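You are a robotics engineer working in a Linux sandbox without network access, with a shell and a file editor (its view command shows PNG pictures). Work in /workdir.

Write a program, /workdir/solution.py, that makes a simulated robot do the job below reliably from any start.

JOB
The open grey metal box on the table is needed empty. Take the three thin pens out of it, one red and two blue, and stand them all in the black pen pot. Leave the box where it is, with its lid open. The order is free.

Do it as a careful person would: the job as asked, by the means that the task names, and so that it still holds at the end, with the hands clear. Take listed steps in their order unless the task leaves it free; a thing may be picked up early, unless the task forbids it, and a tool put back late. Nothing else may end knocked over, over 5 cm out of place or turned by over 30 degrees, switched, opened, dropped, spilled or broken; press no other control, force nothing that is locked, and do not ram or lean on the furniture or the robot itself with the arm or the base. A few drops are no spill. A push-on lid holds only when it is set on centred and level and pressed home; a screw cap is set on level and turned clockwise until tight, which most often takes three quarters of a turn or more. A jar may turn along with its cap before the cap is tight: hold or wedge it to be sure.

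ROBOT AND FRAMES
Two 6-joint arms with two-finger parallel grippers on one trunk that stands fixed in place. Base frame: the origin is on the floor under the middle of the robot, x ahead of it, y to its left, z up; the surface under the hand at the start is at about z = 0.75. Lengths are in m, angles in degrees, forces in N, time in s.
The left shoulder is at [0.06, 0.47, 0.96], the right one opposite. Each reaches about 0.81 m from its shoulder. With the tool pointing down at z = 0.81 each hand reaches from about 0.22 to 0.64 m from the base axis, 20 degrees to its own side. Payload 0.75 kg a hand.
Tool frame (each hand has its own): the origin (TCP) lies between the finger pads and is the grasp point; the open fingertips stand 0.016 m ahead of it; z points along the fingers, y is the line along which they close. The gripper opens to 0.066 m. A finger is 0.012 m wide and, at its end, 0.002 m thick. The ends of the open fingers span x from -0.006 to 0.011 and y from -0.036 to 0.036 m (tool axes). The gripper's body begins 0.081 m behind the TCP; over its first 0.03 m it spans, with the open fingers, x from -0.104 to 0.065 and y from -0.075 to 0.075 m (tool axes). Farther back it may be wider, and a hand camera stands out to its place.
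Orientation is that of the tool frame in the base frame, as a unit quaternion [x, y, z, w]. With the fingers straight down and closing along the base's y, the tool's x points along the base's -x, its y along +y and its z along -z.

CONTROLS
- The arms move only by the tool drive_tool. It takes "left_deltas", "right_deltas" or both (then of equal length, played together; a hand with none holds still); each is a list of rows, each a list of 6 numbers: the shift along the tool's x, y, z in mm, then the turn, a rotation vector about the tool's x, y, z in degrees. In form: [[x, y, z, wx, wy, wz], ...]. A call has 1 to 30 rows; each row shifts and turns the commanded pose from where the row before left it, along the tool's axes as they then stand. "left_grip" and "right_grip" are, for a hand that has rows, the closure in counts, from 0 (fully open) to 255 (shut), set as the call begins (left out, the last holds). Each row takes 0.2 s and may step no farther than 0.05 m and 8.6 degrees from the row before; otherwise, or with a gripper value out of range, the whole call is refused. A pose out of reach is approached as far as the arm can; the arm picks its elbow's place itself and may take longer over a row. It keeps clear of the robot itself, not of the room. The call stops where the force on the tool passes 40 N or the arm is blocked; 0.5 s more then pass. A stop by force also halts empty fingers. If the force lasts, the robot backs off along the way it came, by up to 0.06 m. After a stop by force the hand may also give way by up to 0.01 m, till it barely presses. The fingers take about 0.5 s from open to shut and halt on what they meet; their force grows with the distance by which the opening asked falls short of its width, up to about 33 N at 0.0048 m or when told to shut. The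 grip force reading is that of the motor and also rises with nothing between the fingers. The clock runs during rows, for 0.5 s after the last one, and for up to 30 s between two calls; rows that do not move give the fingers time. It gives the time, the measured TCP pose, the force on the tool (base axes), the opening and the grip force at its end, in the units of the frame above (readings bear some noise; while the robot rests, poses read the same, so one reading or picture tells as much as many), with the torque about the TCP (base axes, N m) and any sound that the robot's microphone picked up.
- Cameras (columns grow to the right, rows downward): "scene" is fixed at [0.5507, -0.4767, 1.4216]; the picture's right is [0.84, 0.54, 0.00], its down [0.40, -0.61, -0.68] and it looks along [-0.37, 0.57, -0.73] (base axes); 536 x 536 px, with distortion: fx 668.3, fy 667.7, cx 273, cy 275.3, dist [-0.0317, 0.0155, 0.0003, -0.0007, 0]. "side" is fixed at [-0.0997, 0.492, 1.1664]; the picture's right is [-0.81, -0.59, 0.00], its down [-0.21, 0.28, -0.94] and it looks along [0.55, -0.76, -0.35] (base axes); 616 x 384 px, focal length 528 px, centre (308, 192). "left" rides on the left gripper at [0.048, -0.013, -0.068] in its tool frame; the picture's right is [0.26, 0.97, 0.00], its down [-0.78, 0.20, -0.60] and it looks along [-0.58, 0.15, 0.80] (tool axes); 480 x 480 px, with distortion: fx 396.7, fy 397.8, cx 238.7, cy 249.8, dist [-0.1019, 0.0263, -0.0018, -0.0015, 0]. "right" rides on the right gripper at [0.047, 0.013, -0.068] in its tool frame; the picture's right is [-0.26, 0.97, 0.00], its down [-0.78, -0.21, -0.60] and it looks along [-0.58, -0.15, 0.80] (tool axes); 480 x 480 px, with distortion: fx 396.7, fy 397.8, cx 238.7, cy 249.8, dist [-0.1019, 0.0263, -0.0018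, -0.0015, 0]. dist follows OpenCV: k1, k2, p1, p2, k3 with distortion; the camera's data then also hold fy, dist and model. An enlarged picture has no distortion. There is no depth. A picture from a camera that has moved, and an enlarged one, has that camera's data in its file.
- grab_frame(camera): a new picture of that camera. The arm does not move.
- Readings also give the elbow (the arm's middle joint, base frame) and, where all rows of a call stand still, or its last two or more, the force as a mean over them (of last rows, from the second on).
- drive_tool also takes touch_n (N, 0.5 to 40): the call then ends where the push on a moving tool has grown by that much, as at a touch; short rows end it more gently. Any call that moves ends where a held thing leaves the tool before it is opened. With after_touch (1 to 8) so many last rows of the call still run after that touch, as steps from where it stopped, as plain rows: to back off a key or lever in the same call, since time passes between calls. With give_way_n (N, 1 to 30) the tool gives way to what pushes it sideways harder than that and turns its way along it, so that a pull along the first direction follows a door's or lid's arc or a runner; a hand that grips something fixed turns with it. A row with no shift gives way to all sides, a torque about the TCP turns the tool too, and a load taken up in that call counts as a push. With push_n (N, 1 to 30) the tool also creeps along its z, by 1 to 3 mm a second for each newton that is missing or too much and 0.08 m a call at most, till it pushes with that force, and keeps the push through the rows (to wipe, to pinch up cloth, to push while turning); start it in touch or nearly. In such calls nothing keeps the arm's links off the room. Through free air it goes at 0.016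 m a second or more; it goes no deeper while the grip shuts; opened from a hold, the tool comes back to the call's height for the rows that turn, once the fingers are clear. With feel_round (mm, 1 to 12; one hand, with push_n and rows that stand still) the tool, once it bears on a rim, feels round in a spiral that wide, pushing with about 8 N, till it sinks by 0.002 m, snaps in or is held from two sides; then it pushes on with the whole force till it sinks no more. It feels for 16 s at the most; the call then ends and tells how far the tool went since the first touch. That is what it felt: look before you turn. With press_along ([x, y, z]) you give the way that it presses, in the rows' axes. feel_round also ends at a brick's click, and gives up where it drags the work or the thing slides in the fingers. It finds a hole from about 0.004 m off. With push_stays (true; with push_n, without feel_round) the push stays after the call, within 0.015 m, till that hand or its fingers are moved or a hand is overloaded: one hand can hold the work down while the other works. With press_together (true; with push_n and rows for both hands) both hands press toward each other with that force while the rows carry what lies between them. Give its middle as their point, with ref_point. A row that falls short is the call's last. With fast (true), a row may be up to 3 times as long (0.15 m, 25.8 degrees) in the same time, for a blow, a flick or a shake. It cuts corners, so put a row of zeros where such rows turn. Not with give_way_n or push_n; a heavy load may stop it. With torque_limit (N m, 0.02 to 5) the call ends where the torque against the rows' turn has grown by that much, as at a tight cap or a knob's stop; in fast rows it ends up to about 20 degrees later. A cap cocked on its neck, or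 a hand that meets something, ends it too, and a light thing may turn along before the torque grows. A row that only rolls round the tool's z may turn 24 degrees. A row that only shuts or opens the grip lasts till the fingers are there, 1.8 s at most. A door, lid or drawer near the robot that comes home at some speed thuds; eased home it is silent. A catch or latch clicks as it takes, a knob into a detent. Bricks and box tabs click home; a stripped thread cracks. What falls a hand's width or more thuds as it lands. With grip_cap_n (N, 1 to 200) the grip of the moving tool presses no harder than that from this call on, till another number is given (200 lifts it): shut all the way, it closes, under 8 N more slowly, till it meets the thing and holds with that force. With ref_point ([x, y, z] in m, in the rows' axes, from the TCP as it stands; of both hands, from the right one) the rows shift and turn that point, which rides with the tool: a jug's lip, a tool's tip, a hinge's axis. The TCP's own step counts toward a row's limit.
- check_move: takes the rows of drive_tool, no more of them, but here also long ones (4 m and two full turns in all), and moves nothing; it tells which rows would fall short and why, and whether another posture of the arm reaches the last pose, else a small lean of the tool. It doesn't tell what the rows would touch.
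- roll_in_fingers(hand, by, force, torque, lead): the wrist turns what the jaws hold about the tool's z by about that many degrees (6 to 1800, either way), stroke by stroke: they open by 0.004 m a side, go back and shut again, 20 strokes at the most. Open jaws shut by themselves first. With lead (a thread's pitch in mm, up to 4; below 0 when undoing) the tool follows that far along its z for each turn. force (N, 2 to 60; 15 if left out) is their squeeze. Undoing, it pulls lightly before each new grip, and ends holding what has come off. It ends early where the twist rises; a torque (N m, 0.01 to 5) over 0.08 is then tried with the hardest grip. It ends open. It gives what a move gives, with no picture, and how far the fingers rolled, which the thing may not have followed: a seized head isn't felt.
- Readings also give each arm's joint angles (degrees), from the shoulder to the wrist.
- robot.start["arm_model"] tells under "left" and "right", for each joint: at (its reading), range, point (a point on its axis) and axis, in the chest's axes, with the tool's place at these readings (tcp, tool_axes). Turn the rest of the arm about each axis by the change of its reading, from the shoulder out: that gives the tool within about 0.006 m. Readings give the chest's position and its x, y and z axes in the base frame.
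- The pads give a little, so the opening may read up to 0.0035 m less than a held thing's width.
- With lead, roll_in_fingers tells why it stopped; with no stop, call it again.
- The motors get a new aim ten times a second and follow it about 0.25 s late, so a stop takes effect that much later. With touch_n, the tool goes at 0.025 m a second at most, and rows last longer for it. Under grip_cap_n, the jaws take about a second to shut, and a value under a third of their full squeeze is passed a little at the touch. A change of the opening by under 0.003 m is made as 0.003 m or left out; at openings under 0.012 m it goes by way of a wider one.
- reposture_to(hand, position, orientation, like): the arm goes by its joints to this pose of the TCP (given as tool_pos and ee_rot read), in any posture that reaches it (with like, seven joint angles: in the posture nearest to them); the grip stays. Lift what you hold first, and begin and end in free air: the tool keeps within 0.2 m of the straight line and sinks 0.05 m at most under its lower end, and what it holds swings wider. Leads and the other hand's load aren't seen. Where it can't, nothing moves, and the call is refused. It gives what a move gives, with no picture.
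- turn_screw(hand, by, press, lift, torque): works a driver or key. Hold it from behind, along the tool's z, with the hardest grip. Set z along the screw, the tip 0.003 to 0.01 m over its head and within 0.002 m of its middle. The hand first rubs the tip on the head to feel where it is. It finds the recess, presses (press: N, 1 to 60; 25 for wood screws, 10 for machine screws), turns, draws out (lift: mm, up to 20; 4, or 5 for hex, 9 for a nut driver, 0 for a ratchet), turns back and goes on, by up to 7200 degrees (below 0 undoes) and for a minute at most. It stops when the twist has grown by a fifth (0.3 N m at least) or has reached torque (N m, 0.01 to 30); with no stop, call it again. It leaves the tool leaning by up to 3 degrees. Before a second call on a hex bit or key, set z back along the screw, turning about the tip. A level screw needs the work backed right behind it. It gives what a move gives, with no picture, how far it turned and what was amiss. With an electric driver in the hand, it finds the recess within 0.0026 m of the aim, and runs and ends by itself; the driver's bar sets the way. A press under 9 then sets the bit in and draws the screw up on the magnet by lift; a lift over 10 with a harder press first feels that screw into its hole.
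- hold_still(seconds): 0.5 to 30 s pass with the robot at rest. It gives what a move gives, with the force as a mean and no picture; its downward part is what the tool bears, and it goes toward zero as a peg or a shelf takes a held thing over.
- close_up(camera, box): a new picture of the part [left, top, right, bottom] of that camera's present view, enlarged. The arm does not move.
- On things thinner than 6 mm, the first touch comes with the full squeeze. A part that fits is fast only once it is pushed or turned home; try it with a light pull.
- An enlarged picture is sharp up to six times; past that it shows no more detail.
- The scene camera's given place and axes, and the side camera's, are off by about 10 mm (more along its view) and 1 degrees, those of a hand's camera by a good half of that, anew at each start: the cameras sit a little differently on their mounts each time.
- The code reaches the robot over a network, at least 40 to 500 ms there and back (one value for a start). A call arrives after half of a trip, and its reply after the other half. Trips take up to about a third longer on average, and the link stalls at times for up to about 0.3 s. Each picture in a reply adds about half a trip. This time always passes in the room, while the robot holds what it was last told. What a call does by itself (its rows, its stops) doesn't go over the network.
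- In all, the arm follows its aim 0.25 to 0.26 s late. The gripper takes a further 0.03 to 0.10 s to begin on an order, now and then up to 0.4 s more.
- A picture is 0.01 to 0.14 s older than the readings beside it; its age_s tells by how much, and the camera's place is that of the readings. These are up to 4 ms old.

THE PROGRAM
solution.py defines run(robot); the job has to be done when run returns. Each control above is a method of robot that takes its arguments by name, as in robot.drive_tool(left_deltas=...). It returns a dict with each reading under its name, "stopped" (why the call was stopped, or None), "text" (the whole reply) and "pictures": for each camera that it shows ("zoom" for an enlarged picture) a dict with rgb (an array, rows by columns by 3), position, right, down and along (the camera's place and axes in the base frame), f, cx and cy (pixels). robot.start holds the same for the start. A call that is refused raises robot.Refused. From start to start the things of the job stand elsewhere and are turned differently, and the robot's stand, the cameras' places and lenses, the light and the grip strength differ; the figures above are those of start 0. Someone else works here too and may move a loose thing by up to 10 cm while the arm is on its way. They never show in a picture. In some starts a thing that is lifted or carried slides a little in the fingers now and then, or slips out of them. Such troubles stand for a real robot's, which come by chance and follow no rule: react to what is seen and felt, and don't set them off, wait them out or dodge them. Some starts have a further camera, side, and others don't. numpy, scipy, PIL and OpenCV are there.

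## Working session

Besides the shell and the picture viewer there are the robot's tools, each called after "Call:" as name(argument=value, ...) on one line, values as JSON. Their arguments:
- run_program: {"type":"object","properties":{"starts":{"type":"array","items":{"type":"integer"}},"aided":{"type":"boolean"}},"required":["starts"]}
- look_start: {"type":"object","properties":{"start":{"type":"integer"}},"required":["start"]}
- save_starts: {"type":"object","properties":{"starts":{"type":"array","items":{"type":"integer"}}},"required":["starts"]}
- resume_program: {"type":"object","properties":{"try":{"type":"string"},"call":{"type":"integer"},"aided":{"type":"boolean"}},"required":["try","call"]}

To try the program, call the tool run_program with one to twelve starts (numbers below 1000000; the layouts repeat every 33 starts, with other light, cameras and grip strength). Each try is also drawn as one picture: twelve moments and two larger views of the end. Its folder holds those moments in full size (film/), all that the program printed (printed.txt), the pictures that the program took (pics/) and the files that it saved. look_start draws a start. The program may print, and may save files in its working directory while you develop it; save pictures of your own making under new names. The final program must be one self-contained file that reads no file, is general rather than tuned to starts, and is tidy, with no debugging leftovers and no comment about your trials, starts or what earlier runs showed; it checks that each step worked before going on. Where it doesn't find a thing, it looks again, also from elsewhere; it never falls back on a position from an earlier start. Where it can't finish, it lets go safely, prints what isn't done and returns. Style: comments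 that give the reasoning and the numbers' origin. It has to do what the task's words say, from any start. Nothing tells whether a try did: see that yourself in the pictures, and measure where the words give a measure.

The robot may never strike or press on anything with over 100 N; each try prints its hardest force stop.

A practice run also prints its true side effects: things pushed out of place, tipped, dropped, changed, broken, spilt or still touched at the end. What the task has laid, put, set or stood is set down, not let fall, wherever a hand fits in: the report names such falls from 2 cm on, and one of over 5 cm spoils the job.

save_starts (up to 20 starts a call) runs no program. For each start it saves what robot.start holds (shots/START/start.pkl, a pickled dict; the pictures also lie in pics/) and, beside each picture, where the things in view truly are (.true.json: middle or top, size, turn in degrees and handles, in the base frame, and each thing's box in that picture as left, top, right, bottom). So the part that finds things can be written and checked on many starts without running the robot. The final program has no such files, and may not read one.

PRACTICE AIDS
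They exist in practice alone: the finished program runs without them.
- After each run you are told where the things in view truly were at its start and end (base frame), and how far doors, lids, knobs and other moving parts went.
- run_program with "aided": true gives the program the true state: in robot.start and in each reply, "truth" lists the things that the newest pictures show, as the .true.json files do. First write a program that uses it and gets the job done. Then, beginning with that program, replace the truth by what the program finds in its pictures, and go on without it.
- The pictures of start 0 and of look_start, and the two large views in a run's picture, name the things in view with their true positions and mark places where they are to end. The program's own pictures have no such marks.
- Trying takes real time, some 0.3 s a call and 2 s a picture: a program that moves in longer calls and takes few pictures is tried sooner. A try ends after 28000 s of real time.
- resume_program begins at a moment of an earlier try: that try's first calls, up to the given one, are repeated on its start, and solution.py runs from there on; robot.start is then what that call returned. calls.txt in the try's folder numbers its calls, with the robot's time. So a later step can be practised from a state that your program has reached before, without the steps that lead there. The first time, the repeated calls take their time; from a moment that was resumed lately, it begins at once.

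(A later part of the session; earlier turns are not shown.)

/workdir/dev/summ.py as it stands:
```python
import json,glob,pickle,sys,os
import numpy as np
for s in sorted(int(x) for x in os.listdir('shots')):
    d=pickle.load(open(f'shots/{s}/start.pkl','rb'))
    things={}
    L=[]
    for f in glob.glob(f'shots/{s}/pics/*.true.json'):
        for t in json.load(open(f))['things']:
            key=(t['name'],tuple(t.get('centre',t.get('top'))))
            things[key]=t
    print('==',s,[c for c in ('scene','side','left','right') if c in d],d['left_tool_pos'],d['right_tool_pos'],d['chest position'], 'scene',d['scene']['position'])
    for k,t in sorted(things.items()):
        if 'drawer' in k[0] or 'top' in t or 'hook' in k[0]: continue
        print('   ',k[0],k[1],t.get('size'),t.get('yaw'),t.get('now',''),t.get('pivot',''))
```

```bash
cd /workdir; sed -i "s/if c in d\]/if c in d['pictures']]/; s/d\['scene'\]\['position'\]/d['pictures']['scene']['position']/" dev/summ.py; python3 dev/summ.py
```

```text
== 0 ['scene', 'side', 'left', 'right'] [0.3359, 0.1115, 0.9763] [0.3359, -0.1106, 0.9902] [-0.0002, 0.0, 0.9599] scene [ 0.5507 -0.4767  1.4216]
    cash box (0.402, 0.05, 0.776) [0.25, 0.175, 0.053] -90.0  
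    cash box lid (0.53, 0.05, 0.883) None None 105.0 [0.486, 0.05, 0.803]
    pen (0.4, 0.0, 0.759) [0.142, 0.012, 0.01] 0.0  
    pen (0.4, 0.05, 0.759) [0.142, 0.012, 0.01] 0.0  
    pen (0.4, 0.1, 0.759) [0.142, 0.012, 0.01] 0.0  
    pen pot (0.377, -0.154, 0.799) [0.08, 0.08, 0.098] -100.0  
== 1 ['scene', 'side', 'left', 'right'] [0.3115, 0.1706, 1.0526] [0.3179, -0.1563, 1.0233] [0.0, -0.0002, 0.9601] scene [ 0.5792 -0.4595  1.4473]
    cash box (0.452, 0.07, 0.776) [0.25, 0.175, 0.053] -90.0  
    cash box lid (0.58, 0.07, 0.883) None None 105.0 [0.536, 0.07, 0.803]
    pen (0.45, 0.02, 0.759) [0.142, 0.012, 0.01] 0.0  
    pen (0.45, 0.07, 0.759) [0.142, 0.012, 0.01] 0.0  
    pen (0.45, 0.12, 0.759) [0.142, 0.012, 0.01] 0.0  
    pen pot (0.475, -0.155, 0.799) [0.08, 0.08, 0.098] -8.0  
== 2 ['scene', 'side', 'left', 'right'] [0.4231, 0.3249, 1.0405] [0.2881, -0.0318, 1.0808] [0.0002, 0.0001, 0.9598] scene [0.8035 0.4391 1.4548]
    cash box (0.502, 0.228, 0.776) [0.25, 0.175, 0.053] -90.0  
    cash box lid (0.63, 0.228, 0.883) None None 105.0 [0.586, 0.228, 0.803]
    pen (0.5, 0.178, 0.759) [0.142, 0.012, 0.01] 0.0  
    pen (0.5, 0.228, 0.759) [0.142, 0.012, 0.01] 0.0  
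    pen (0.5, 0.278, 0.759) [0.142, 0.012, 0.01] 0.0  
    pen pot (0.414, -0.094, 0.799) [0.08, 0.08, 0.098] 174.0  
== 3 ['scene', 'side', 'left', 'right'] [0.4102, 0.2586, 0.9909] [0.2876, -0.0389, 1.0696] [-0.0001, -0.0001, 0.96] scene [ 0.7769 -0.295   1.4467]
    cash box (0.577, 0.15, 0.776) [0.25, 0.175, 0.053] -90.0  
    cash box lid (0.705, 0.15, 0.883) None None 105.0 [0.661, 0.15, 0.803]
    pen (0.575, 0.1, 0.759) [0.142, 0.012, 0.01] 0.0  
    pen (0.575, 0.15, 0.759) [0.142, 0.012, 0.01] 0.0  
    pen (0.575, 0.2, 0.759) [0.142, 0.012, 0.01] 0.0  
    pen pot (0.475, -0.045, 0.799) [0.08, 0.08, 0.098] 169.0  
== 4 ['scene', 'side', 'left', 'right'] [0.3493, 0.0591, 1.0285] [0.3683, -0.1974, 0.998] [0.0, -0.0001, 0.96] scene [ 0.7176 -0.3643  1.4842]
    cash box (0.452, 0.007, 0.776) [0.25, 0.175, 0.053] -90.0  
    cash box lid (0.58, 0.007, 0.883) None None 105.0 [0.536, 0.007, 0.803]
    long flat parcel (0.686, -0.357, 0.814) [0.227, 0.091, 0.02] -54.0  
    pen (0.45, -0.043, 0.759) [0.142, 0.012, 0.01] 0.0  
    pen (0.45, 0.007, 0.759) [0.142, 0.012, 0.01] 0.0  
    pen (0.45, 0.057, 0.759) [0.142, 0.012, 0.01] 0.0  
    pen pot (0.35, -0.262, 0.799) [0.08, 0.08, 0.098] -89.0  
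    red basket (0.71, -0.41, 0.81) [0.394, 0.314, 0.12] -90.0  
    small flat parcel (0.626, -0.345, 0.761) [0.105, 0.055, 0.015] -108.0  
== 5 ['scene', 'side', 'left', 'right'] [0.4377, 0.269, 0.9952] [0.3434, -0.0846, 1.0146] [-0.0, -0.0001, 0.9601] scene [ 0.5028 -0.5182  1.3891]
    cash box (0.498, 0.1, 0.776) [0.25, 0.175, 0.053] -90.0  
    cash box lid (0.626, 0.1, 0.883) None None 105.0 [0.582, 0.1, 0.803]
    pen (0.496, 0.05, 0.759) [0.142, 0.012, 0.01] 0.0  
    pen (0.496, 0.1, 0.759) [0.142, 0.012, 0.01] 0.0  
    pen (0.496, 0.15, 0.759) [0.142, 0.012, 0.01] 0.0  
    pen pot (0.564, -0.097, 0.799) [0.08, 0.08, 0.098] 78.0  
== 6 ['scene', 'side', 'left', 'right'] [0.3372, 0.1086, 1.0333] [0.33, -0.129, 1.0558] [-0.0001, -0.0, 0.9599] scene [0.5017 0.3891 1.474 ]
    cash box (0.498, 0.05, 0.776) [0.25, 0.175, 0.053] -90.0  
    cash box lid (0.626, 0.05, 0.883) None None 105.0 [0.582, 0.05, 0.803]
    pen (0.496, 0.0, 0.759) [0.142, 0.012, 0.01] 0.0  
    pen (0.496, 0.05, 0.759) [0.142, 0.012, 0.01] 0.0  
    pen (0.496, 0.1, 0.759) [0.142, 0.012, 0.01] 0.0  
    pen pot (0.471, -0.235, 0.799) [0.08, 0.08, 0.098] 134.0  
== 7 ['scene', 'side', 'left', 'right'] [0.3715, 0.2815, 0.9825] [0.2811, -0.0716, 1.0468] [-0.0002, 0.0002, 0.9599] scene [ 0.5133 -0.4059  1.4479]
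    cash box (0.452, 0.175, 0.776) [0.25, 0.175, 0.053] -90.0  
    cash box lid (0.58, 0.175, 0.883) None None 105.0 [0.536, 0.175, 0.803]
    pen (0.45, 0.125, 0.759) [0.142, 0.012, 0.01] 0.0  
    pen (0.45, 0.175, 0.759) [0.142, 0.012, 0.01] 0.0  
    pen (0.45, 0.225, 0.759) [0.142, 0.012, 0.01] 0.0  
    pen pot (0.484, -0.061, 0.799) [0.08, 0.08, 0.098] -158.0  
== 8 ['scene', 'side', 'left', 'right'] [0.316, 0.3688, 1.0796] [0.2888, -0.0289, 1.0815] [-0.0001, -0.0001, 0.9601] scene [-0.1834  0.3984  1.3223]
    cash box (0.502, 0.239, 0.776) [0.25, 0.175, 0.053] -90.0  
    cash box lid (0.63, 0.239, 0.883) None None 105.0 [0.586, 0.239, 0.803]
    pen (0.5, 0.189, 0.759) [0.142, 0.012, 0.01] 0.0  
    pen (0.5, 0.239, 0.759) [0.142, 0.012, 0.01] 0.0  
    pen (0.5, 0.289, 0.759) [0.142, 0.012, 0.01] 0.0  
    pen pot (0.438, 0.037, 0.799) [0.08, 0.08, 0.098] -128.0  
== 9 ['scene', 'side', 'left', 'right'] [0.3788, 0.4651, 0.9942] [0.2884, 0.0234, 0.9813] [0.0001, -0.0, 0.96] scene [ 0.5975 -0.204   1.564 ]
    cash box (0.452, 0.242, 0.776) [0.25, 0.175, 0.053] -90.0  
    cash box lid (0.58, 0.242, 0.883) None None 105.0 [0.536, 0.242, 0.803]
    pen (0.45, 0.192, 0.759) [0.142, 0.012, 0.01] 0.0  
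    pen (0.45, 0.242, 0.759) [0.142, 0.012, 0.01] 0.0  
    pen (0.45, 0.292, 0.759) [0.142, 0.012, 0.01] 0.0  
    pen pot (0.347, 0.004, 0.799) [0.08, 0.08, 0.098] 165.0  
== 10 ['scene', 'side', 'left', 'right'] [0.4057, 0.2778, 1.0018] [0.3496, -0.0528, 0.9793] [0.0001, -0.0001, 0.9602] scene [-0.1849  0.4761  1.2813]
    cash box (0.452, 0.168, 0.776) [0.25, 0.175, 0.053] -90.0  
    cash box lid (0.58, 0.168, 0.883) None None 105.0 [0.536, 0.168, 0.803]
    pen (0.45, 0.118, 0.759) [0.142, 0.012, 0.01] 0.0  
    pen (0.45, 0.168, 0.759) [0.142, 0.012, 0.01] 0.0  
    pen (0.45, 0.218, 0.759) [0.142, 0.012, 0.01] 0.0  
    pen pot (0.365, -0.035, 0.799) [0.08, 0.08, 0.098] 132.0  
== 11 ['scene', 'side', 'left', 'right'] [0.3418, 0.0924, 0.9899] [0.373, -0.1898, 1.0238] [0.0002, 0.0, 0.96] scene [ 0.6574 -0.4558  1.4287]
    cash box (0.36, 0.05, 0.776) [0.25, 0.175, 0.053] -90.0  
    cash box lid (0.488, 0.05, 0.883) None None 105.0 [0.444, 0.05, 0.803]
    pen (0.358, 0.0, 0.759) [0.142, 0.012, 0.01] 0.0  
    pen (0.358, 0.05, 0.759) [0.142, 0.012, 0.01] 0.0  
    pen (0.358, 0.1, 0.759) [0.142, 0.012, 0.01] 0.0  
    pen pot (0.418, -0.224, 0.799) [0.08, 0.08, 0.098] 3.0  
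    small flat parcel (0.626, -0.445, 0.761) [0.105, 0.055, 0.015] -108.0  
== 12 ['scene', 'side', 'left', 'right'] [0.364, 0.3938, 0.9822] [0.2893, 0.0064, 0.9823] [0.0, 0.0001, 0.9602] scene [0.6117 0.6429 1.4567]
    cash box (0.452, 0.246, 0.776) [0.25, 0.175, 0.053] -90.0  
    cash box lid (0.58, 0.246, 0.883) None None 105.0 [0.536, 0.246, 0.803]
    pen (0.45, 0.196, 0.759) [0.142, 0.012, 0.01] 0.0  
    pen (0.45, 0.246, 0.759) [0.142, 0.012, 0.01] 0.0  
    pen (0.45, 0.296, 0.759) [0.142, 0.012, 0.01] 0.0  
    pen pot (0.545, -0.068, 0.799) [0.08, 0.08, 0.098] -139.0  
== 13 ['scene', 'side', 'left', 'right'] [0.309, 0.174, 1.073] [0.2812, -0.0701, 0.9537] [-0.0, 0.0, 0.96] scene [0.2601 0.5947 1.372 ]
    cash box (0.418, 0.15, 0.776) [0.25, 0.175, 0.053] -90.0  
    cash box lid (0.546, 0.15, 0.883) None None 105.0 [0.502, 0.15, 0.803]
    pen (0.416, 0.1, 0.759) [0.142, 0.012, 0.01] 0.0  
    pen (0.416, 0.15, 0.759) [0.142, 0.012, 0.01] 0.0  
    pen (0.416, 0.2, 0.759) [0.142, 0.012, 0.01] 0.0  
    pen pot (0.377, -0.156, 0.799) [0.08, 0.08, 0.098] -66.0  
== 14 ['scene', 'side', 'left', 'right'] [0.3372, 0.1092, 1.0264] [0.3661, -0.2017, 1.0174] [0.0, -0.0, 0.9599] scene [0.502  0.4935 1.3284]
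    cash box (0.452, -0.01, 0.776) [0.25, 0.175, 0.053] -90.0  
    cash box lid (0.58, -0.01, 0.883) None None 105.0 [0.536, -0.01, 0.803]
    long flat parcel (0.686, -0.407, 0.814) [0.227, 0.091, 0.02] -54.0  
    pen (0.45, -0.06, 0.759) [0.142, 0.012, 0.01] 0.0  
    pen (0.45, -0.01, 0.759) [0.142, 0.012, 0.01] 0.0  
    pen (0.45, 0.04, 0.759) [0.142, 0.012, 0.01] 0.0  
    pen pot (0.326, -0.249, 0.799) [0.08, 0.08, 0.098] 147.0  
    small flat parcel (0.626, -0.395, 0.761) [0.105, 0.055, 0.015] -108.0  
== 15 ['scene', 'side', 'left', 'right'] [0.3683, 0.2492, 1.0688] [0.3529, -0.0245, 0.9913] [-0.0, 0.0, 0.96] scene [0.7718 0.1359 1.4386]
    cash box (0.387, 0.15, 0.776) [0.25, 0.175, 0.053] -90.0  
    cash box lid (0.515, 0.15, 0.883) None None 105.0 [0.471, 0.15, 0.803]
    pen (0.385, 0.1, 0.759) [0.142, 0.012, 0.01] 0.0  
    pen (0.385, 0.15, 0.759) [0.142, 0.012, 0.01] 0.0  
    pen (0.385, 0.2, 0.759) [0.142, 0.012, 0.01] 0.0  
    pen pot (0.265, -0.068, 0.799) [0.08, 0.08, 0.098] 163.0  
== 16 ['scene', 'side', 'left', 'right'] [0.29, 0.0069, 1.0374] [0.4287, -0.4151, 1.0112] [-0.0001, 0.0002, 0.9598] scene [0.6229 0.2447 1.4723]
    big parcel (0.77, -0.407, 0.786) [0.19, 0.126, 0.064] -90.0  
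    cash box (0.452, -0.072, 0.776) [0.25, 0.175, 0.053] -90.0  
    cash box lid (0.58, -0.072, 0.883) None None 105.0 [0.536, -0.072, 0.803]
    long flat parcel (0.686, -0.406, 0.814) [0.227, 0.091, 0.02] -54.0  
    pen (0.45, -0.122, 0.759) [0.142, 0.012, 0.01] 0.0  
    pen (0.45, -0.072, 0.759) [0.142, 0.012, 0.01] 0.0  
    pen (0.45, -0.022, 0.759) [0.142, 0.012, 0.01] 0.0  
    pen pot (0.436, -0.344, 0.799) [0.08, 0.08, 0.098] 115.0  
    red basket (0.71, -0.46, 0.81) [0.394, 0.314, 0.12] -90.0  
    small flat parcel (0.626, -0.394, 0.761) [0.105, 0.055, 0.015] -108.0  
    square parcel (0.648, -0.581, 0.77) [0.077, 0.073, 0.032] -95.0  
    thin stick parcel (0.693, -0.522, 0.766) [0.183, 0.029, 0.024] -18.0  
    tiny parcel (0.734, -0.585, 0.761) [0.073, 0.033, 0.014] -1.0  
== 17 ['scene', 'side', 'left', 'right'] [0.4542, 0.295, 0.9742] [0.3392, -0.1007, 0.9865] [0.0001, -0.0001, 0.9601] scene [-0.0897  0.3814  1.4494]
    cash box (0.429, 0.15, 0.776) [0.25, 0.175, 0.053] -90.0  
    cash box lid (0.557, 0.15, 0.883) None None 105.0 [0.513, 0.15, 0.803]
    pen (0.427, 0.1, 0.759) [0.142, 0.012, 0.01] 0.0  
    pen (0.427, 0.15, 0.759) [0.142, 0.012, 0.01] 0.0  
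    pen (0.427, 0.2, 0.759) [0.142, 0.012, 0.01] 0.0  
    pen pot (0.413, -0.136, 0.799) [0.08, 0.08, 0.098] 118.0  
== 18 ['scene', 'side', 'left', 'right'] [0.3663, 0.3776, 0.9958] [0.2897, -0.0212, 1.0656] [0.0, -0.0002, 0.9599] scene [-0.163   0.3324  1.5011]
    cash box (0.452, 0.231, 0.776) [0.25, 0.175, 0.053] -90.0  
    cash box lid (0.58, 0.231, 0.883) None None 105.0 [0.536, 0.231, 0.803]
    pen (0.45, 0.181, 0.759) [0.142, 0.012, 0.01] 0.0  
    pen (0.45, 0.231, 0.759) [0.142, 0.012, 0.01] 0.0  
    pen (0.45, 0.281, 0.759) [0.142, 0.012, 0.01] 0.0  
    pen pot (0.38, -0.128, 0.799) [0.08, 0.08, 0.098] 135.0  
== 19 ['scene', 'side', 'left', 'right'] [0.3862, 0.1598, 0.9863] [0.3301, -0.1282, 1.0016] [0.0003, -0.0001, 0.9602] scene [-0.1349 -0.4935  1.3368]
    cash box (0.434, 0.05, 0.776) [0.25, 0.175, 0.053] -90.0  
    cash box lid (0.562, 0.05, 0.883) None None 105.0 [0.518, 0.05, 0.803]
    pen (0.432, 0.0, 0.759) [0.142, 0.012, 0.01] 0.0  
    pen (0.432, 0.05, 0.759) [0.142, 0.012, 0.01] 0.0  
    pen (0.432, 0.1, 0.759) [0.142, 0.012, 0.01] 0.0  
    pen pot (0.31, -0.202, 0.799) [0.08, 0.08, 0.098] -111.0  
== 20 ['scene', 'side', 'left', 'right'] [0.3492, 0.0595, 1.0117] [0.3953, -0.207, 1.0103] [0.0002, 0.0001, 0.9599] scene [0.6481 0.4205 1.385 ]
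    cash box (0.502, -0.027, 0.776) [0.25, 0.175, 0.053] -90.0  
    cash box lid (0.63, -0.027, 0.883) None None 105.0 [0.586, -0.027, 0.803]
    pen (0.5, -0.077, 0.759) [0.142, 0.012, 0.01] 0.0  
    pen (0.5, -0.027, 0.759) [0.142, 0.012, 0.01] 0.0  
    pen (0.5, 0.023, 0.759) [0.142, 0.012, 0.01] 0.0  
    pen pot (0.562, -0.218, 0.799) [0.08, 0.08, 0.098] -119.0  
    small flat parcel (0.676, -0.444, 0.761) [0.105, 0.055, 0.015] -108.0  
== 21 ['scene', 'side', 'left', 'right'] [0.3368, 0.1082, 0.978] [0.3682, -0.1976, 1.011] [0.0001, -0.0001, 0.9601] scene [ 0.7737 -0.3118  1.4729]
    cash box (0.371, 0.05, 0.776) [0.25, 0.175, 0.053] -90.0  
    cash box lid (0.499, 0.05, 0.883) None None 105.0 [0.455, 0.05, 0.803]
    pen (0.369, 0.0, 0.759) [0.142, 0.012, 0.01] 0.0  
    pen (0.369, 0.05, 0.759) [0.142, 0.012, 0.01] 0.0  
    pen (0.369, 0.1, 0.759) [0.142, 0.012, 0.01] 0.0  
    pen pot (0.384, -0.318, 0.799) [0.08, 0.08, 0.098] -67.0  
    small flat parcel (0.626, -0.445, 0.761) [0.105, 0.055, 0.015] -108.0  
== 22 ['scene', 'side', 'left', 'right'] [0.3537, 0.0169, 0.9916] [0.3417, -0.2409, 1.0524] [-0.0001, 0.0002, 0.9599] scene [ 0.7648 -0.3999  1.4674]
    cash box (0.452, -0.036, 0.776) [0.25, 0.175, 0.053] -90.0  
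    cash box lid (0.58, -0.036, 0.883) None None 105.0 [0.536, -0.036, 0.803]
    long flat parcel (0.686, -0.357, 0.814) [0.227, 0.091, 0.02] -54.0  
    pen (0.45, -0.086, 0.759) [0.142, 0.012, 0.01] 0.0  
    pen (0.45, -0.036, 0.759) [0.142, 0.012, 0.01] 0.0  
    pen (0.45, 0.014, 0.759) [0.142, 0.012, 0.01] 0.0  
    pen pot (0.375, -0.358, 0.799) [0.08, 0.08, 0.098] 145.0  
    small flat parcel (0.626, -0.345, 0.761) [0.105, 0.055, 0.015] -108.0  
== 23 ['scene', 'side', 'left', 'right'] [0.3311, 0.3511, 1.0053] [0.2859, 0.0461, 0.951] [-0.0002, 0.0, 0.9599] scene [-0.247   0.3778  1.3039]
    cash box (0.452, 0.291, 0.776) [0.25, 0.175, 0.053] -90.0  
    cash box lid (0.58, 0.291, 0.883) None None 105.0 [0.536, 0.291, 0.803]
    pen (0.45, 0.241, 0.759) [0.142, 0.012, 0.01] 0.0  
    pen (0.45, 0.291, 0.759) [0.142, 0.012, 0.01] 0.0  
    pen (0.45, 0.341, 0.759) [0.142, 0.012, 0.01] 0.0  
    pen pot (0.401, 0.022, 0.799) [0.08, 0.08, 0.098] -13.0  
== 24 ['scene', 'side', 'left', 'right'] [0.3662, 0.2019, 1.0326] [0.3444, -0.0811, 0.9794] [0.0, -0.0001, 0.96] scene [0.7139 0.1994 1.483 ]
    cash box (0.407, 0.1, 0.776) [0.25, 0.175, 0.053] -90.0  
    cash box lid (0.535, 0.1, 0.883) None None 105.0 [0.491, 0.1, 0.803]
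    pen (0.405, 0.05, 0.759) [0.142, 0.012, 0.01] 0.0  
    pen (0.405, 0.1, 0.759) [0.142, 0.012, 0.01] 0.0  
    pen (0.405, 0.15, 0.759) [0.142, 0.012, 0.01] 0.0  
    pen pot (0.319, -0.183, 0.799) [0.08, 0.08, 0.098] 93.0  
== 25 ['scene', 'side', 'left', 'right'] [0.3412, 0.0949, 1.041] [0.3644, -0.2042, 0.9846] [-0.0, -0.0002, 0.9599] scene [ 0.7531 -0.4081  1.3823]
    cash box (0.452, 0.017, 0.776) [0.25, 0.175, 0.053] -90.0  
    cash box lid (0.58, 0.017, 0.883) None None 105.0 [0.536, 0.017, 0.803]
    long flat parcel (0.686, -0.357, 0.814) [0.227, 0.091, 0.02] -54.0  
    pen (0.45, -0.033, 0.759) [0.142, 0.012, 0.01] 0.0  
    pen (0.45, 0.017, 0.759) [0.142, 0.012, 0.01] 0.0  
    pen (0.45, 0.067, 0.759) [0.142, 0.012, 0.01] 0.0  
    pen pot (0.402, -0.183, 0.799) [0.08, 0.08, 0.098] 88.0  
    red basket (0.71, -0.41, 0.81) [0.394, 0.314, 0.12] -90.0  
    small flat parcel (0.626, -0.345, 0.761) [0.105, 0.055, 0.015] -108.0  
== 26 ['scene', 'side', 'left', 'right'] [0.3904, 0.15, 0.977] [0.3172, -0.1579, 1.0751] [0.0, -0.0001, 0.9599] scene [0.6176 0.515  1.3406]
    cash box (0.521, 0.05, 0.776) [0.25, 0.175, 0.053] -90.0  
    cash box lid (0.649, 0.05, 0.883) None None 105.0 [0.605, 0.05, 0.803]
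    pen (0.519, 0.0, 0.759) [0.142, 0.012, 0.01] 0.0  
    pen (0.519, 0.05, 0.759) [0.142, 0.012, 0.01] 0.0  
    pen (0.519, 0.1, 0.759) [0.142, 0.012, 0.01] 0.0  
    pen pot (0.516, -0.194, 0.799) [0.08, 0.08, 0.098] -118.0  
== 27 ['scene', 'side', 'left', 'right'] [0.3543, 0.2237, 1.0765] [0.3475, -0.0658, 0.9732] [0.0001, -0.0, 0.9598] scene [0.3479 0.6088 1.3889]
    cash box (0.455, 0.15, 0.776) [0.25, 0.175, 0.053] -90.0  
    cash box lid (0.583, 0.15, 0.883) None None 105.0 [0.539, 0.15, 0.803]
    pen (0.453, 0.1, 0.759) [0.142, 0.012, 0.01] 0.0  
    pen (0.453, 0.15, 0.759) [0.142, 0.012, 0.01] 0.0  
    pen (0.453, 0.2, 0.759) [0.142, 0.012, 0.01] 0.0  
    pen pot (0.504, -0.142, 0.799) [0.08, 0.08, 0.098] 44.0  
== 28 ['scene', 'side', 'left', 'right'] [0.3338, 0.1191, 0.9877] [0.3236, -0.1432, 1.0333] [0.0, -0.0, 0.96] scene [ 0.5812 -0.5835  1.3235]
    cash box (0.419, 0.05, 0.776) [0.25, 0.175, 0.053] -90.0  
    cash box lid (0.547, 0.05, 0.883) None None 105.0 [0.503, 0.05, 0.803]
    pen (0.417, 0.0, 0.759) [0.142, 0.012, 0.01] 0.0  
    pen (0.417, 0.05, 0.759) [0.142, 0.012, 0.01] 0.0  
    pen (0.417, 0.1, 0.759) [0.142, 0.012, 0.01] 0.0  
    pen pot (0.364, -0.178, 0.799) [0.08, 0.08, 0.098] -18.0  
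== 29 ['scene', 'side', 'left', 'right'] [0.3465, 0.0723, 0.9915] [0.3957, -0.2346, 1.0428] [-0.0, -0.0, 0.96] scene [ 0.7166 -0.4994  1.4612]
    cash box (0.452, 0.007, 0.776) [0.25, 0.175, 0.053] -90.0  
    cash box lid (0.58, 0.007, 0.883) None None 105.0 [0.536, 0.007, 0.803]
    long flat parcel (0.686, -0.356, 0.814) [0.227, 0.091, 0.02] -54.0  
    pen (0.45, -0.043, 0.759) [0.142, 0.012, 0.01] 0.0  
    pen (0.45, 0.007, 0.759) [0.142, 0.012, 0.01] 0.0  
    pen (0.45, 0.057, 0.759) [0.142, 0.012, 0.01] 0.0  
    pen pot (0.397, -0.35, 0.799) [0.08, 0.08, 0.098] 166.0  
    red basket (0.71, -0.41, 0.81) [0.394, 0.314, 0.12] -90.0  
    small flat parcel (0.626, -0.344, 0.761) [0.105, 0.055, 0.015] -108.0  
== 30 ['scene', 'side', 'left', 'right'] [0.377, 0.1821, 0.9889] [0.2741, -0.0958, 1.0701] [-0.0, 0.0001, 0.96] scene [ 0.7647 -0.5714  1.7548]
    cash box (0.504, 0.05, 0.776) [0.25, 0.175, 0.053] -90.0  
    cash box lid (0.632, 0.05, 0.883) None None 105.0 [0.588, 0.05, 0.803]
    pen (0.502, 0.0, 0.759) [0.142, 0.012, 0.01] 0.0  
    pen (0.502, 0.05, 0.759) [0.142, 0.012, 0.01] 0.0  
    pen (0.502, 0.1, 0.759) [0.142, 0.012, 0.01] 0.0  
    pen pot (0.429, -0.192, 0.799) [0.08, 0.08, 0.098] 170.0  
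== 31 ['scene', 'side', 'left', 'right'] [0.3508, 0.0452, 0.9895] [0.3317, -0.2543, 1.0491] [0.0001, -0.0, 0.96] scene [0.5921 0.4069 1.2921]
    cash box (0.452, -0.079, 0.776) [0.25, 0.175, 0.053] -90.0  
    cash box lid (0.58, -0.079, 0.883) None None 105.0 [0.536, -0.079, 0.803]
    long flat parcel (0.686, -0.407, 0.814) [0.227, 0.091, 0.02] -54.0  
    pen (0.45, -0.129, 0.759) [0.142, 0.012, 0.01] 0.0  
    pen (0.45, -0.079, 0.759) [0.142, 0.012, 0.01] 0.0  
    pen (0.45, -0.029, 0.759) [0.142, 0.012, 0.01] 0.0  
    pen pot (0.404, -0.28, 0.799) [0.08, 0.08, 0.098] -80.0  
    small flat parcel (0.626, -0.395, 0.761) [0.105, 0.055, 0.015] -108.0  
== 32 ['scene', 'side', 'left', 'right'] [0.315, 0.163, 1.0346] [0.3441, -0.0832, 0.9802] [-0.0, 0.0, 0.9601] scene [0.5245 0.6225 1.3132]
    cash box (0.533, 0.1, 0.776) [0.25, 0.175, 0.053] -90.0  
    cash box lid (0.661, 0.1, 0.883) None None 105.0 [0.617, 0.1, 0.803]
    pen (0.531, 0.05, 0.759) [0.142, 0.012, 0.01] 0.0  
    pen (0.531, 0.1, 0.759) [0.142, 0.012, 0.01] 0.0  
    pen (0.531, 0.15, 0.759) [0.142, 0.012, 0.01] 0.0  
    pen pot (0.615, -0.123, 0.799) [0.08, 0.08, 0.098] -2.0  
== 33 ['scene', 'side', 'left', 'right'] [0.4265, 0.2176, 0.9774] [0.3743, -0.1864, 0.9899] [-0.0, -0.0001, 0.96] scene [ 0.7344 -0.2689  1.4264]
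    cash box (0.402, 0.05, 0.776) [0.25, 0.175, 0.053] -90.0  
    cash box lid (0.53, 0.05, 0.883) None None 105.0 [0.486, 0.05, 0.803]
    pen (0.4, 0.0, 0.759) [0.142, 0.012, 0.01] 0.0  
    pen (0.4, 0.05, 0.759) [0.142, 0.012, 0.01] 0.0  
    pen (0.4, 0.1, 0.759) [0.142, 0.012, 0.01] 0.0  
    pen pot (0.377, -0.154, 0.799) [0.08, 0.08, 0.098] -100.0  
== 34 ['scene', 'side', 'left', 'right'] [0.3612, 0.2125, 1.0534] [0.2676, -0.1123, 1.0805] [0.0001, -0.0, 0.96] scene [-0.0635  0.4595  1.3304]
    cash box (0.452, 0.07, 0.776) [0.25, 0.175, 0.053] -90.0  
    cash box lid (0.58, 0.07, 0.883) None None 105.0 [0.536, 0.07, 0.803]
    pen (0.45, 0.02, 0.759) [0.142, 0.012, 0.01] 0.0  
    pen (0.45, 0.07, 0.759) [0.142, 0.012, 0.01] 0.0  
    pen (0.45, 0.12, 0.759) [0.142, 0.012, 0.01] 0.0  
    pen pot (0.475, -0.155, 0.799) [0.08, 0.08, 0.098] -8.0  
== 35 ['scene', 'side', 'left', 'right'] [0.3745, 0.3024, 1.0137] [0.3528, -0.0286, 1.0271] [0.0001, -0.0, 0.9599] scene [ 0.7052 -0.2664  1.5251]
    cash box (0.502, 0.228, 0.776) [0.25, 0.175, 0.053] -90.0  
    cash box lid (0.63, 0.228, 0.883) None None 105.0 [0.586, 0.228, 0.803]
    pen (0.5, 0.178, 0.759) [0.142, 0.012, 0.01] 0.0  
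    pen (0.5, 0.228, 0.759) [0.142, 0.012, 0.01] 0.0  
    pen (0.5, 0.278, 0.759) [0.142, 0.012, 0.01] 0.0  
    pen pot (0.414, -0.094, 0.799) [0.08, 0.08, 0.098] 174.0  
== 36 ['scene', 'side', 'left', 'right'] [0.3694, 0.298, 1.071] [0.3448, -0.0789, 0.9981] [-0.0001, 0.0, 0.96] scene [ 0.716  -0.3398  1.4493]
    cash box (0.577, 0.15, 0.776) [0.25, 0.175, 0.053] -90.0  
    cash box lid (0.705, 0.15, 0.883) None None 105.0 [0.661, 0.15, 0.803]
    pen (0.575, 0.1, 0.759) [0.142, 0.012, 0.01] 0.0  
    pen (0.575, 0.15, 0.759) [0.142, 0.012, 0.01] 0.0  
    pen (0.575, 0.2, 0.759) [0.142, 0.012, 0.01] 0.0  
    pen pot (0.475, -0.045, 0.799) [0.08, 0.08, 0.098] 169.0  
== 37 ['scene', 'side', 'left', 'right'] [0.3352, 0.1147, 1.0102] [0.4171, -0.2524, 1.0279] [0.0001, -0.0, 0.9599] scene [ 0.6255 -0.4201  1.5027]
    big parcel (0.77, -0.357, 0.786) [0.19, 0.126, 0.064] -90.0  
    cash box (0.452, 0.007, 0.776) [0.25, 0.175, 0.053] -90.0  
    cash box lid (0.58, 0.007, 0.883) None None 105.0 [0.536, 0.007, 0.803]
    long flat parcel (0.686, -0.357, 0.814) [0.227, 0.091, 0.02] -54.0  
    pen (0.45, -0.043, 0.759) [0.142, 0.012, 0.01] 0.0  
    pen (0.45, 0.007, 0.759) [0.142, 0.012, 0.01] 0.0  
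    pen (0.45, 0.057, 0.759) [0.142, 0.012, 0.01] 0.0  
    pen pot (0.35, -0.262, 0.799) [0.08, 0.08, 0.098] -89.0  
    red basket (0.71, -0.41, 0.81) [0.394, 0.314, 0.12] -90.0  
    small flat parcel (0.626, -0.345, 0.761) [0.105, 0.055, 0.015] -108.0  
    square parcel (0.648, -0.531, 0.77) [0.077, 0.073, 0.032] -95.0  
    thin stick parcel (0.693, -0.472, 0.766) [0.183, 0.029, 0.024] -18.0  
== 38 ['scene', 'side', 'left', 'right'] [0.3098, 0.1725, 1.0687] [0.2811, -0.0706, 1.0649] [0.0001, 0.0, 0.9598] scene [ 0.6597 -0.4674  1.405 ]
    cash box (0.498, 0.1, 0.776) [0.25, 0.175, 0.053] -90.0  
    cash box lid (0.626, 0.1, 0.883) None None 105.0 [0.582, 0.1, 0.803]
    pen (0.496, 0.05, 0.759) [0.142, 0.012, 0.01] 0.0  
    pen (0.496, 0.1, 0.759) [0.142, 0.012, 0.01] 0.0  
    pen (0.496, 0.15, 0.759) [0.142, 0.012, 0.01] 0.0  
    pen pot (0.564, -0.097, 0.799) [0.08, 0.08, 0.098] 78.0  
== 39 ['scene', 'side', 'left', 'right'] [0.2634, 0.1225, 1.078] [0.3241, -0.1429, 1.0039] [-0.0, -0.0, 0.96] scene [0.7513 0.2347 1.4773]
    cash box (0.498, 0.05, 0.776) [0.25, 0.175, 0.053] -90.0  
    cash box lid (0.626, 0.05, 0.883) None None 105.0 [0.582, 0.05, 0.803]
    pen (0.496, 0.0, 0.759) [0.142, 0.012, 0.01] 0.0  
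    pen (0.496, 0.05, 0.759) [0.142, 0.012, 0.01] 0.0  
    pen (0.496, 0.1, 0.759) [0.142, 0.012, 0.01] 0.0  
    pen pot (0.471, -0.235, 0.799) [0.08, 0.08, 0.098] 134.0  
```

```bash
cd /workdir; cat > dev/mont.py <<'E'
import sys,cv2,numpy as np
def mont(files,out,cols,size=None,labels=None):
    ims=[]
    for i,f in enumerate(files):
        im=cv2.imread(f) if isinstance(f,str) else f.copy()
        if size: 
            s=min(size[0]/im.shape[1],size[1]/im.shape[0]); im=cv2.resize(im,None,fx=s,fy=s,interpolation=cv2.INTER_AREA)
            c=np.zeros((size[1],size[0],3),np.uint8); c[:im.shape[0],:im.shape[1]]=im; im=c
        if labels: cv2.putText(im,str(labels[i]),(4,16),0,0.55,(0,255,255),2)
        ims.append(im)
    while len(ims)%cols: ims.append(np.zeros_like(ims[0]))
    cv2.imwrite(out,np.vstack([np.hstack(ims[i:i+cols]) for i in range(0,len(ims),cols)]))
if __name__=='__main__':
    out=sys.argv[1]; cols=int(sys.argv[2]); sz=int(sys.argv[3]); fs=sys.argv[4:]
    mont(fs,out,cols,(sz,sz),[f.split('/')[-1][:-4] if 'shots' not in f else f.split('/')[1] for f in fs])
E
python3 dev/mont.py pics/m_scene_a.png 4 400 $(for i in $(seq 0 15); do echo shots/$i/pics/000_scene.png; done)
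python3 dev/mont.py pics/m_scene_b.png 4 400 $(for i in $(seq 16 31); do echo shots/$i/pics/000_scene.png; done)
python3 dev/mont.py pics/m_left_a.png 4 400 $(for i in $(seq 0 15); do echo shots/$i/pics/000_left.png; done)
python3 dev/mont.py pics/m_right_a.png 4 400 $(for i in $(seq 0 15); do echo shots/$i/pics/000_right.png; done)
```

```text
(no output)
```

View /workdir/pics/m_scene_a.png

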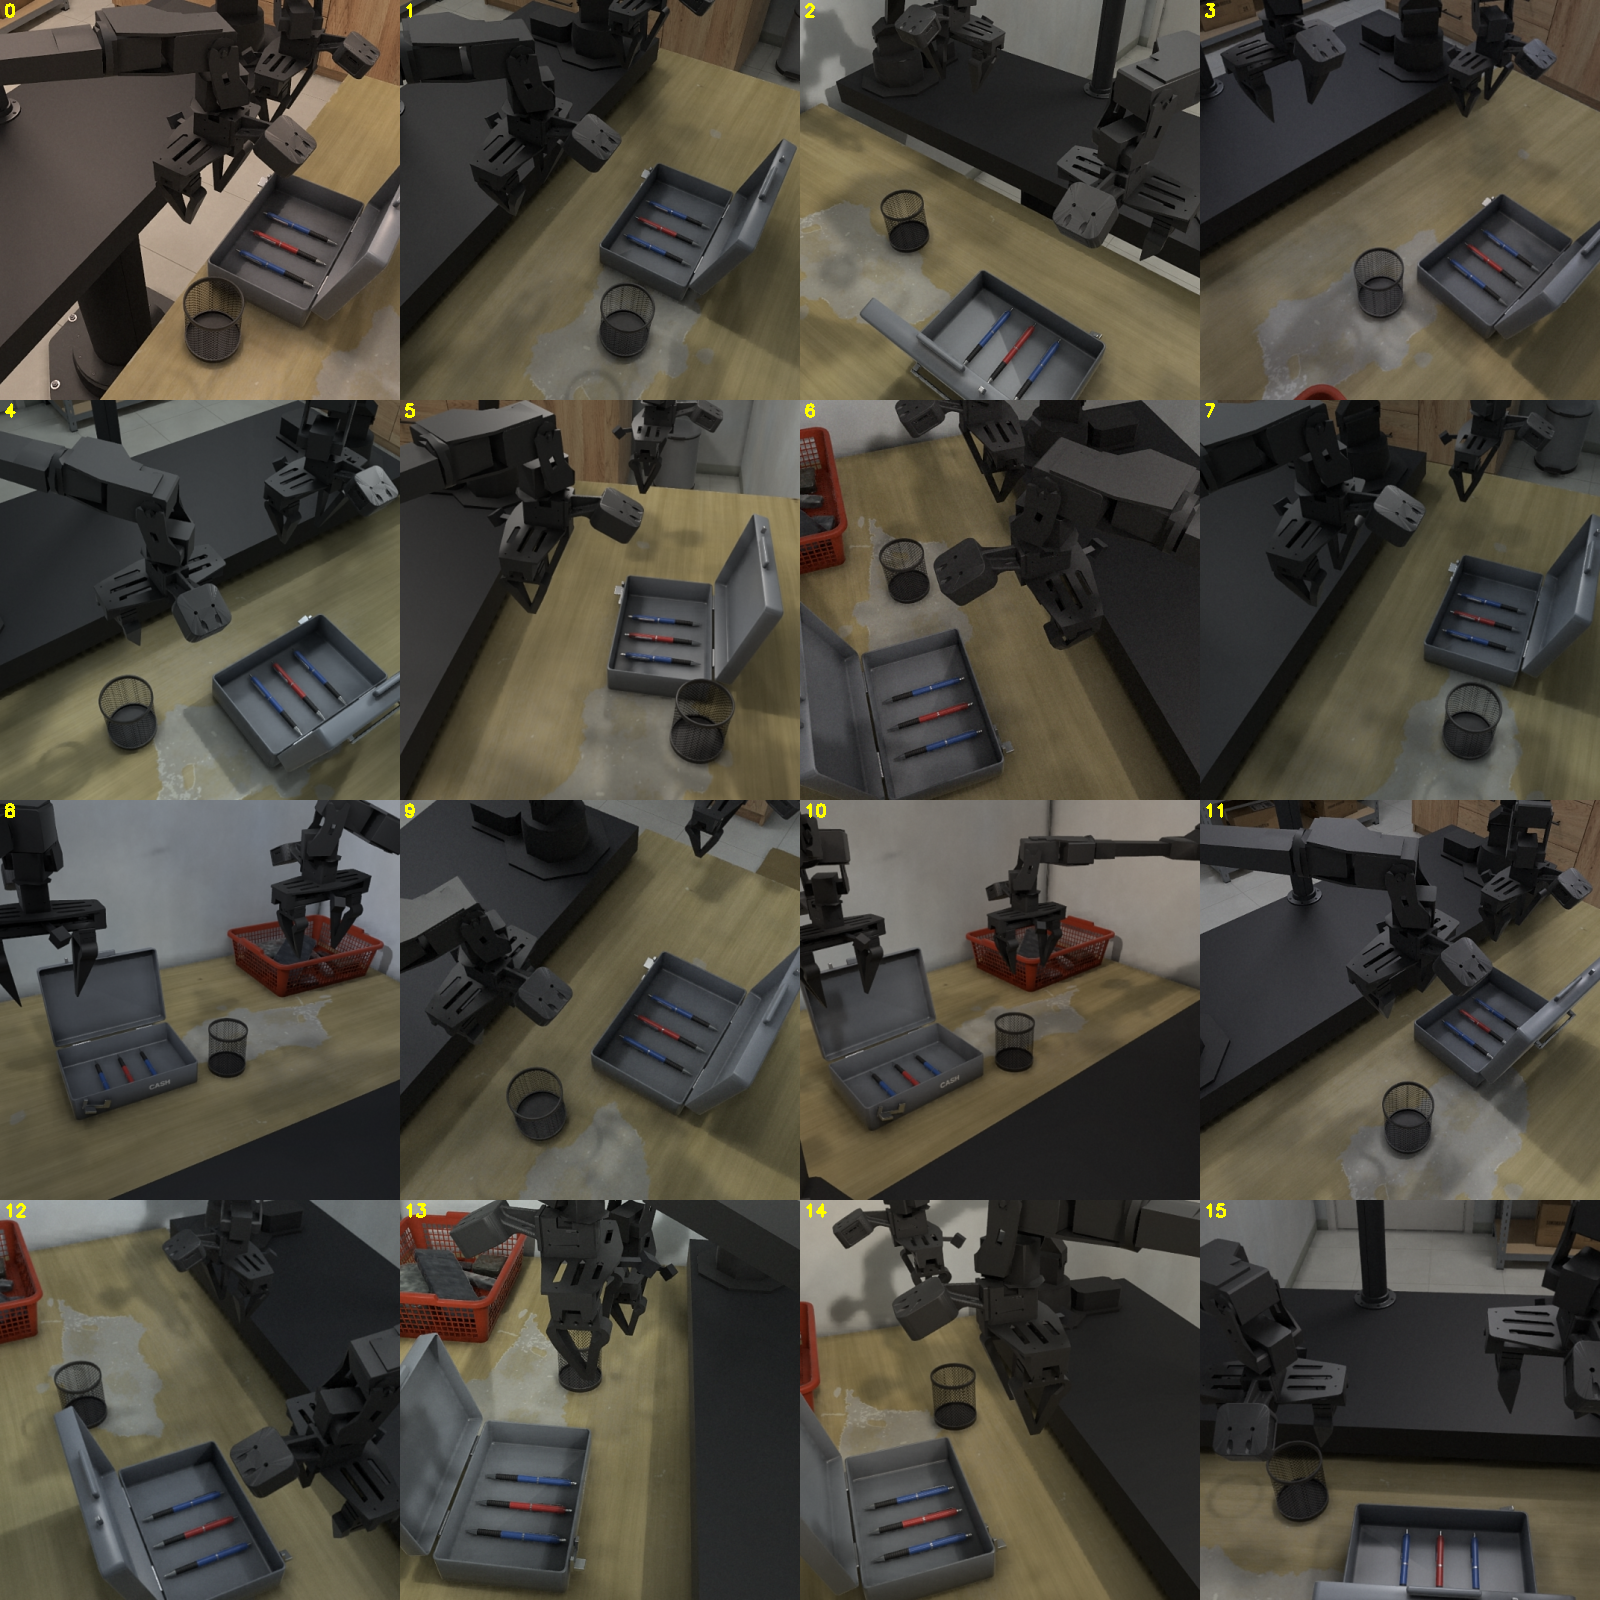

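View /workdir/pics/m_left_a.png

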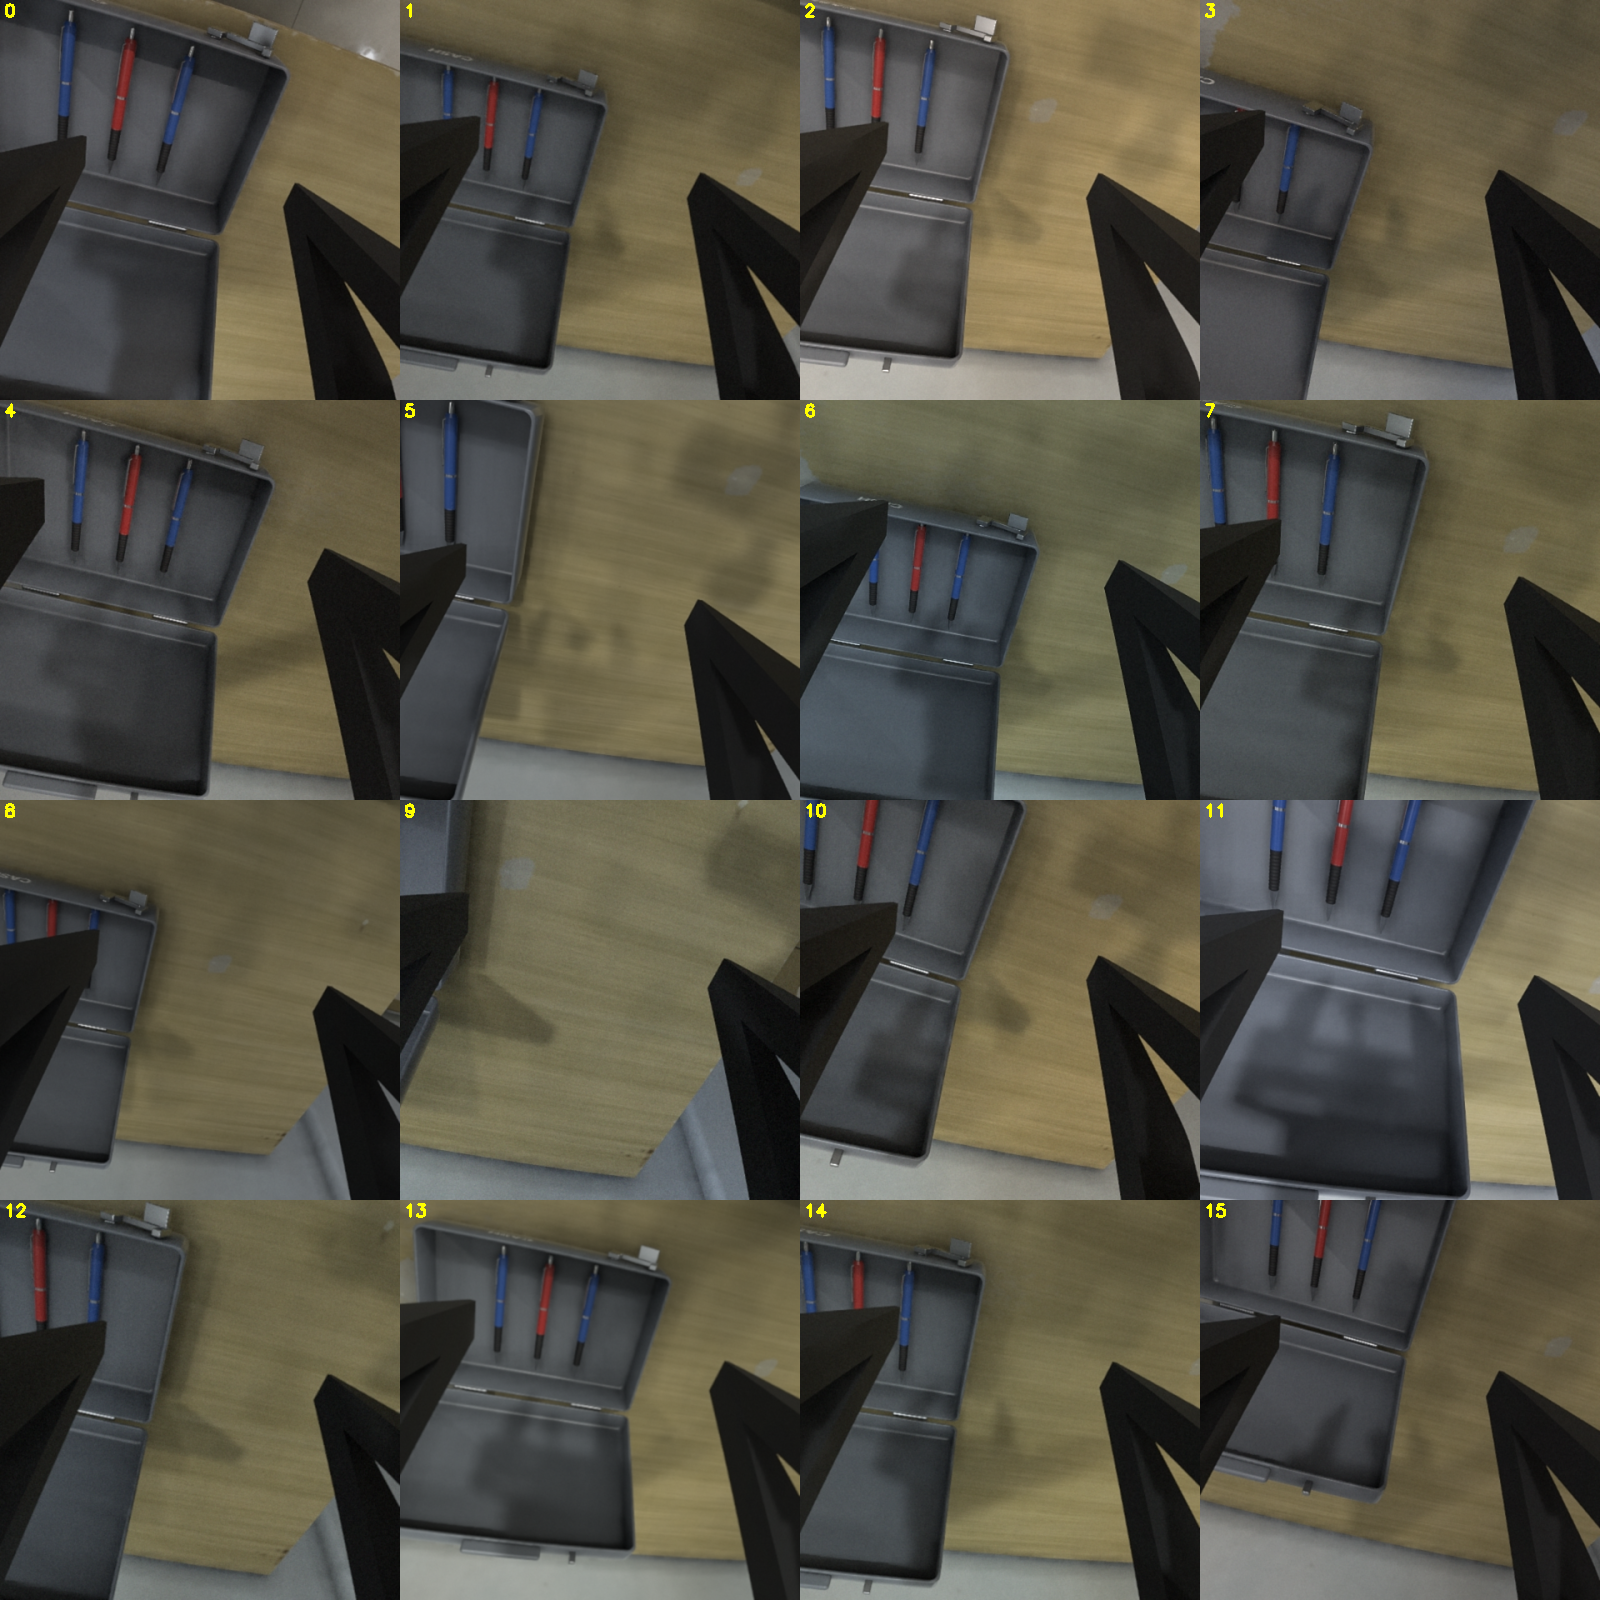

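```bash
cd /workdir; cat > solution.py <<'E'
import numpy as np, pickle, os, sys, time
from scipy.spatial.transform import Rotation as Rot
def show(tag,r):
    print('-----',tag); print(r['text']); print({k:(v if k not in('text','pictures','truth') else '...') for k,v in r.items()}); print(list(r['pictures']))
def run(robot):
    print(os.getcwd(), sys.version, [a for a in dir(robot) if not a.startswith('_')])
    import inspect
    r=robot.drive_tool(left_deltas=[[0,0,0,0,0,0]]); show('zero',r)
    r=robot.drive_tool(left_deltas=[[0,0,-10,0,0,0]]*3); show('up30',r)
    r=robot.drive_tool(left_deltas=[[0,0,10,0,0,0]]*3); show('down30',r)
    r=robot.drive_tool(left_deltas=[[0,0,0,0,0,0]]*3,left_grip=128); show('grip',r)
    r=robot.check_move(left_deltas=[[0,0,0,0,-30,0],[-600,0,0,0,0,0]]); show('check',r)
    r=robot.grab_frame(camera='left'); show('grab',r)
    r=robot.close_up(camera='side',box=[100,40,300,240]); show('zoom',r); print({k:(v if k!='rgb' else v.shape) for k,v in r['pictures']['zoom'].items()})
    r=robot.close_up(camera='left',box=[120,120,360,360]); show('zoom',r); print({k:(v if k!='rgb' else v.shape) for k,v in r['pictures']['zoom'].items()})
    r=robot.close_up(camera='left',box=[0,0,480,480]); print({k:(v if k!='rgb' else v.shape) for k,v in r['pictures']['zoom'].items()})
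    r=robot.close_up(camera='scene',box=[180,60,460,340]); print({k:(v if k!='rgb' else v.shape) for k,v in r['pictures']['zoom'].items()})
    r=robot.drive_tool(left_deltas=[[0,0,0,0,0,0]]*3,left_grip=255); show('grip',r)
    r=robot.grab_frame(camera='left')
    print(r.get('truth'))
    r=robot.hold_still(seconds=0.5); show('hold',r)
E
```

```text
(no output)
```

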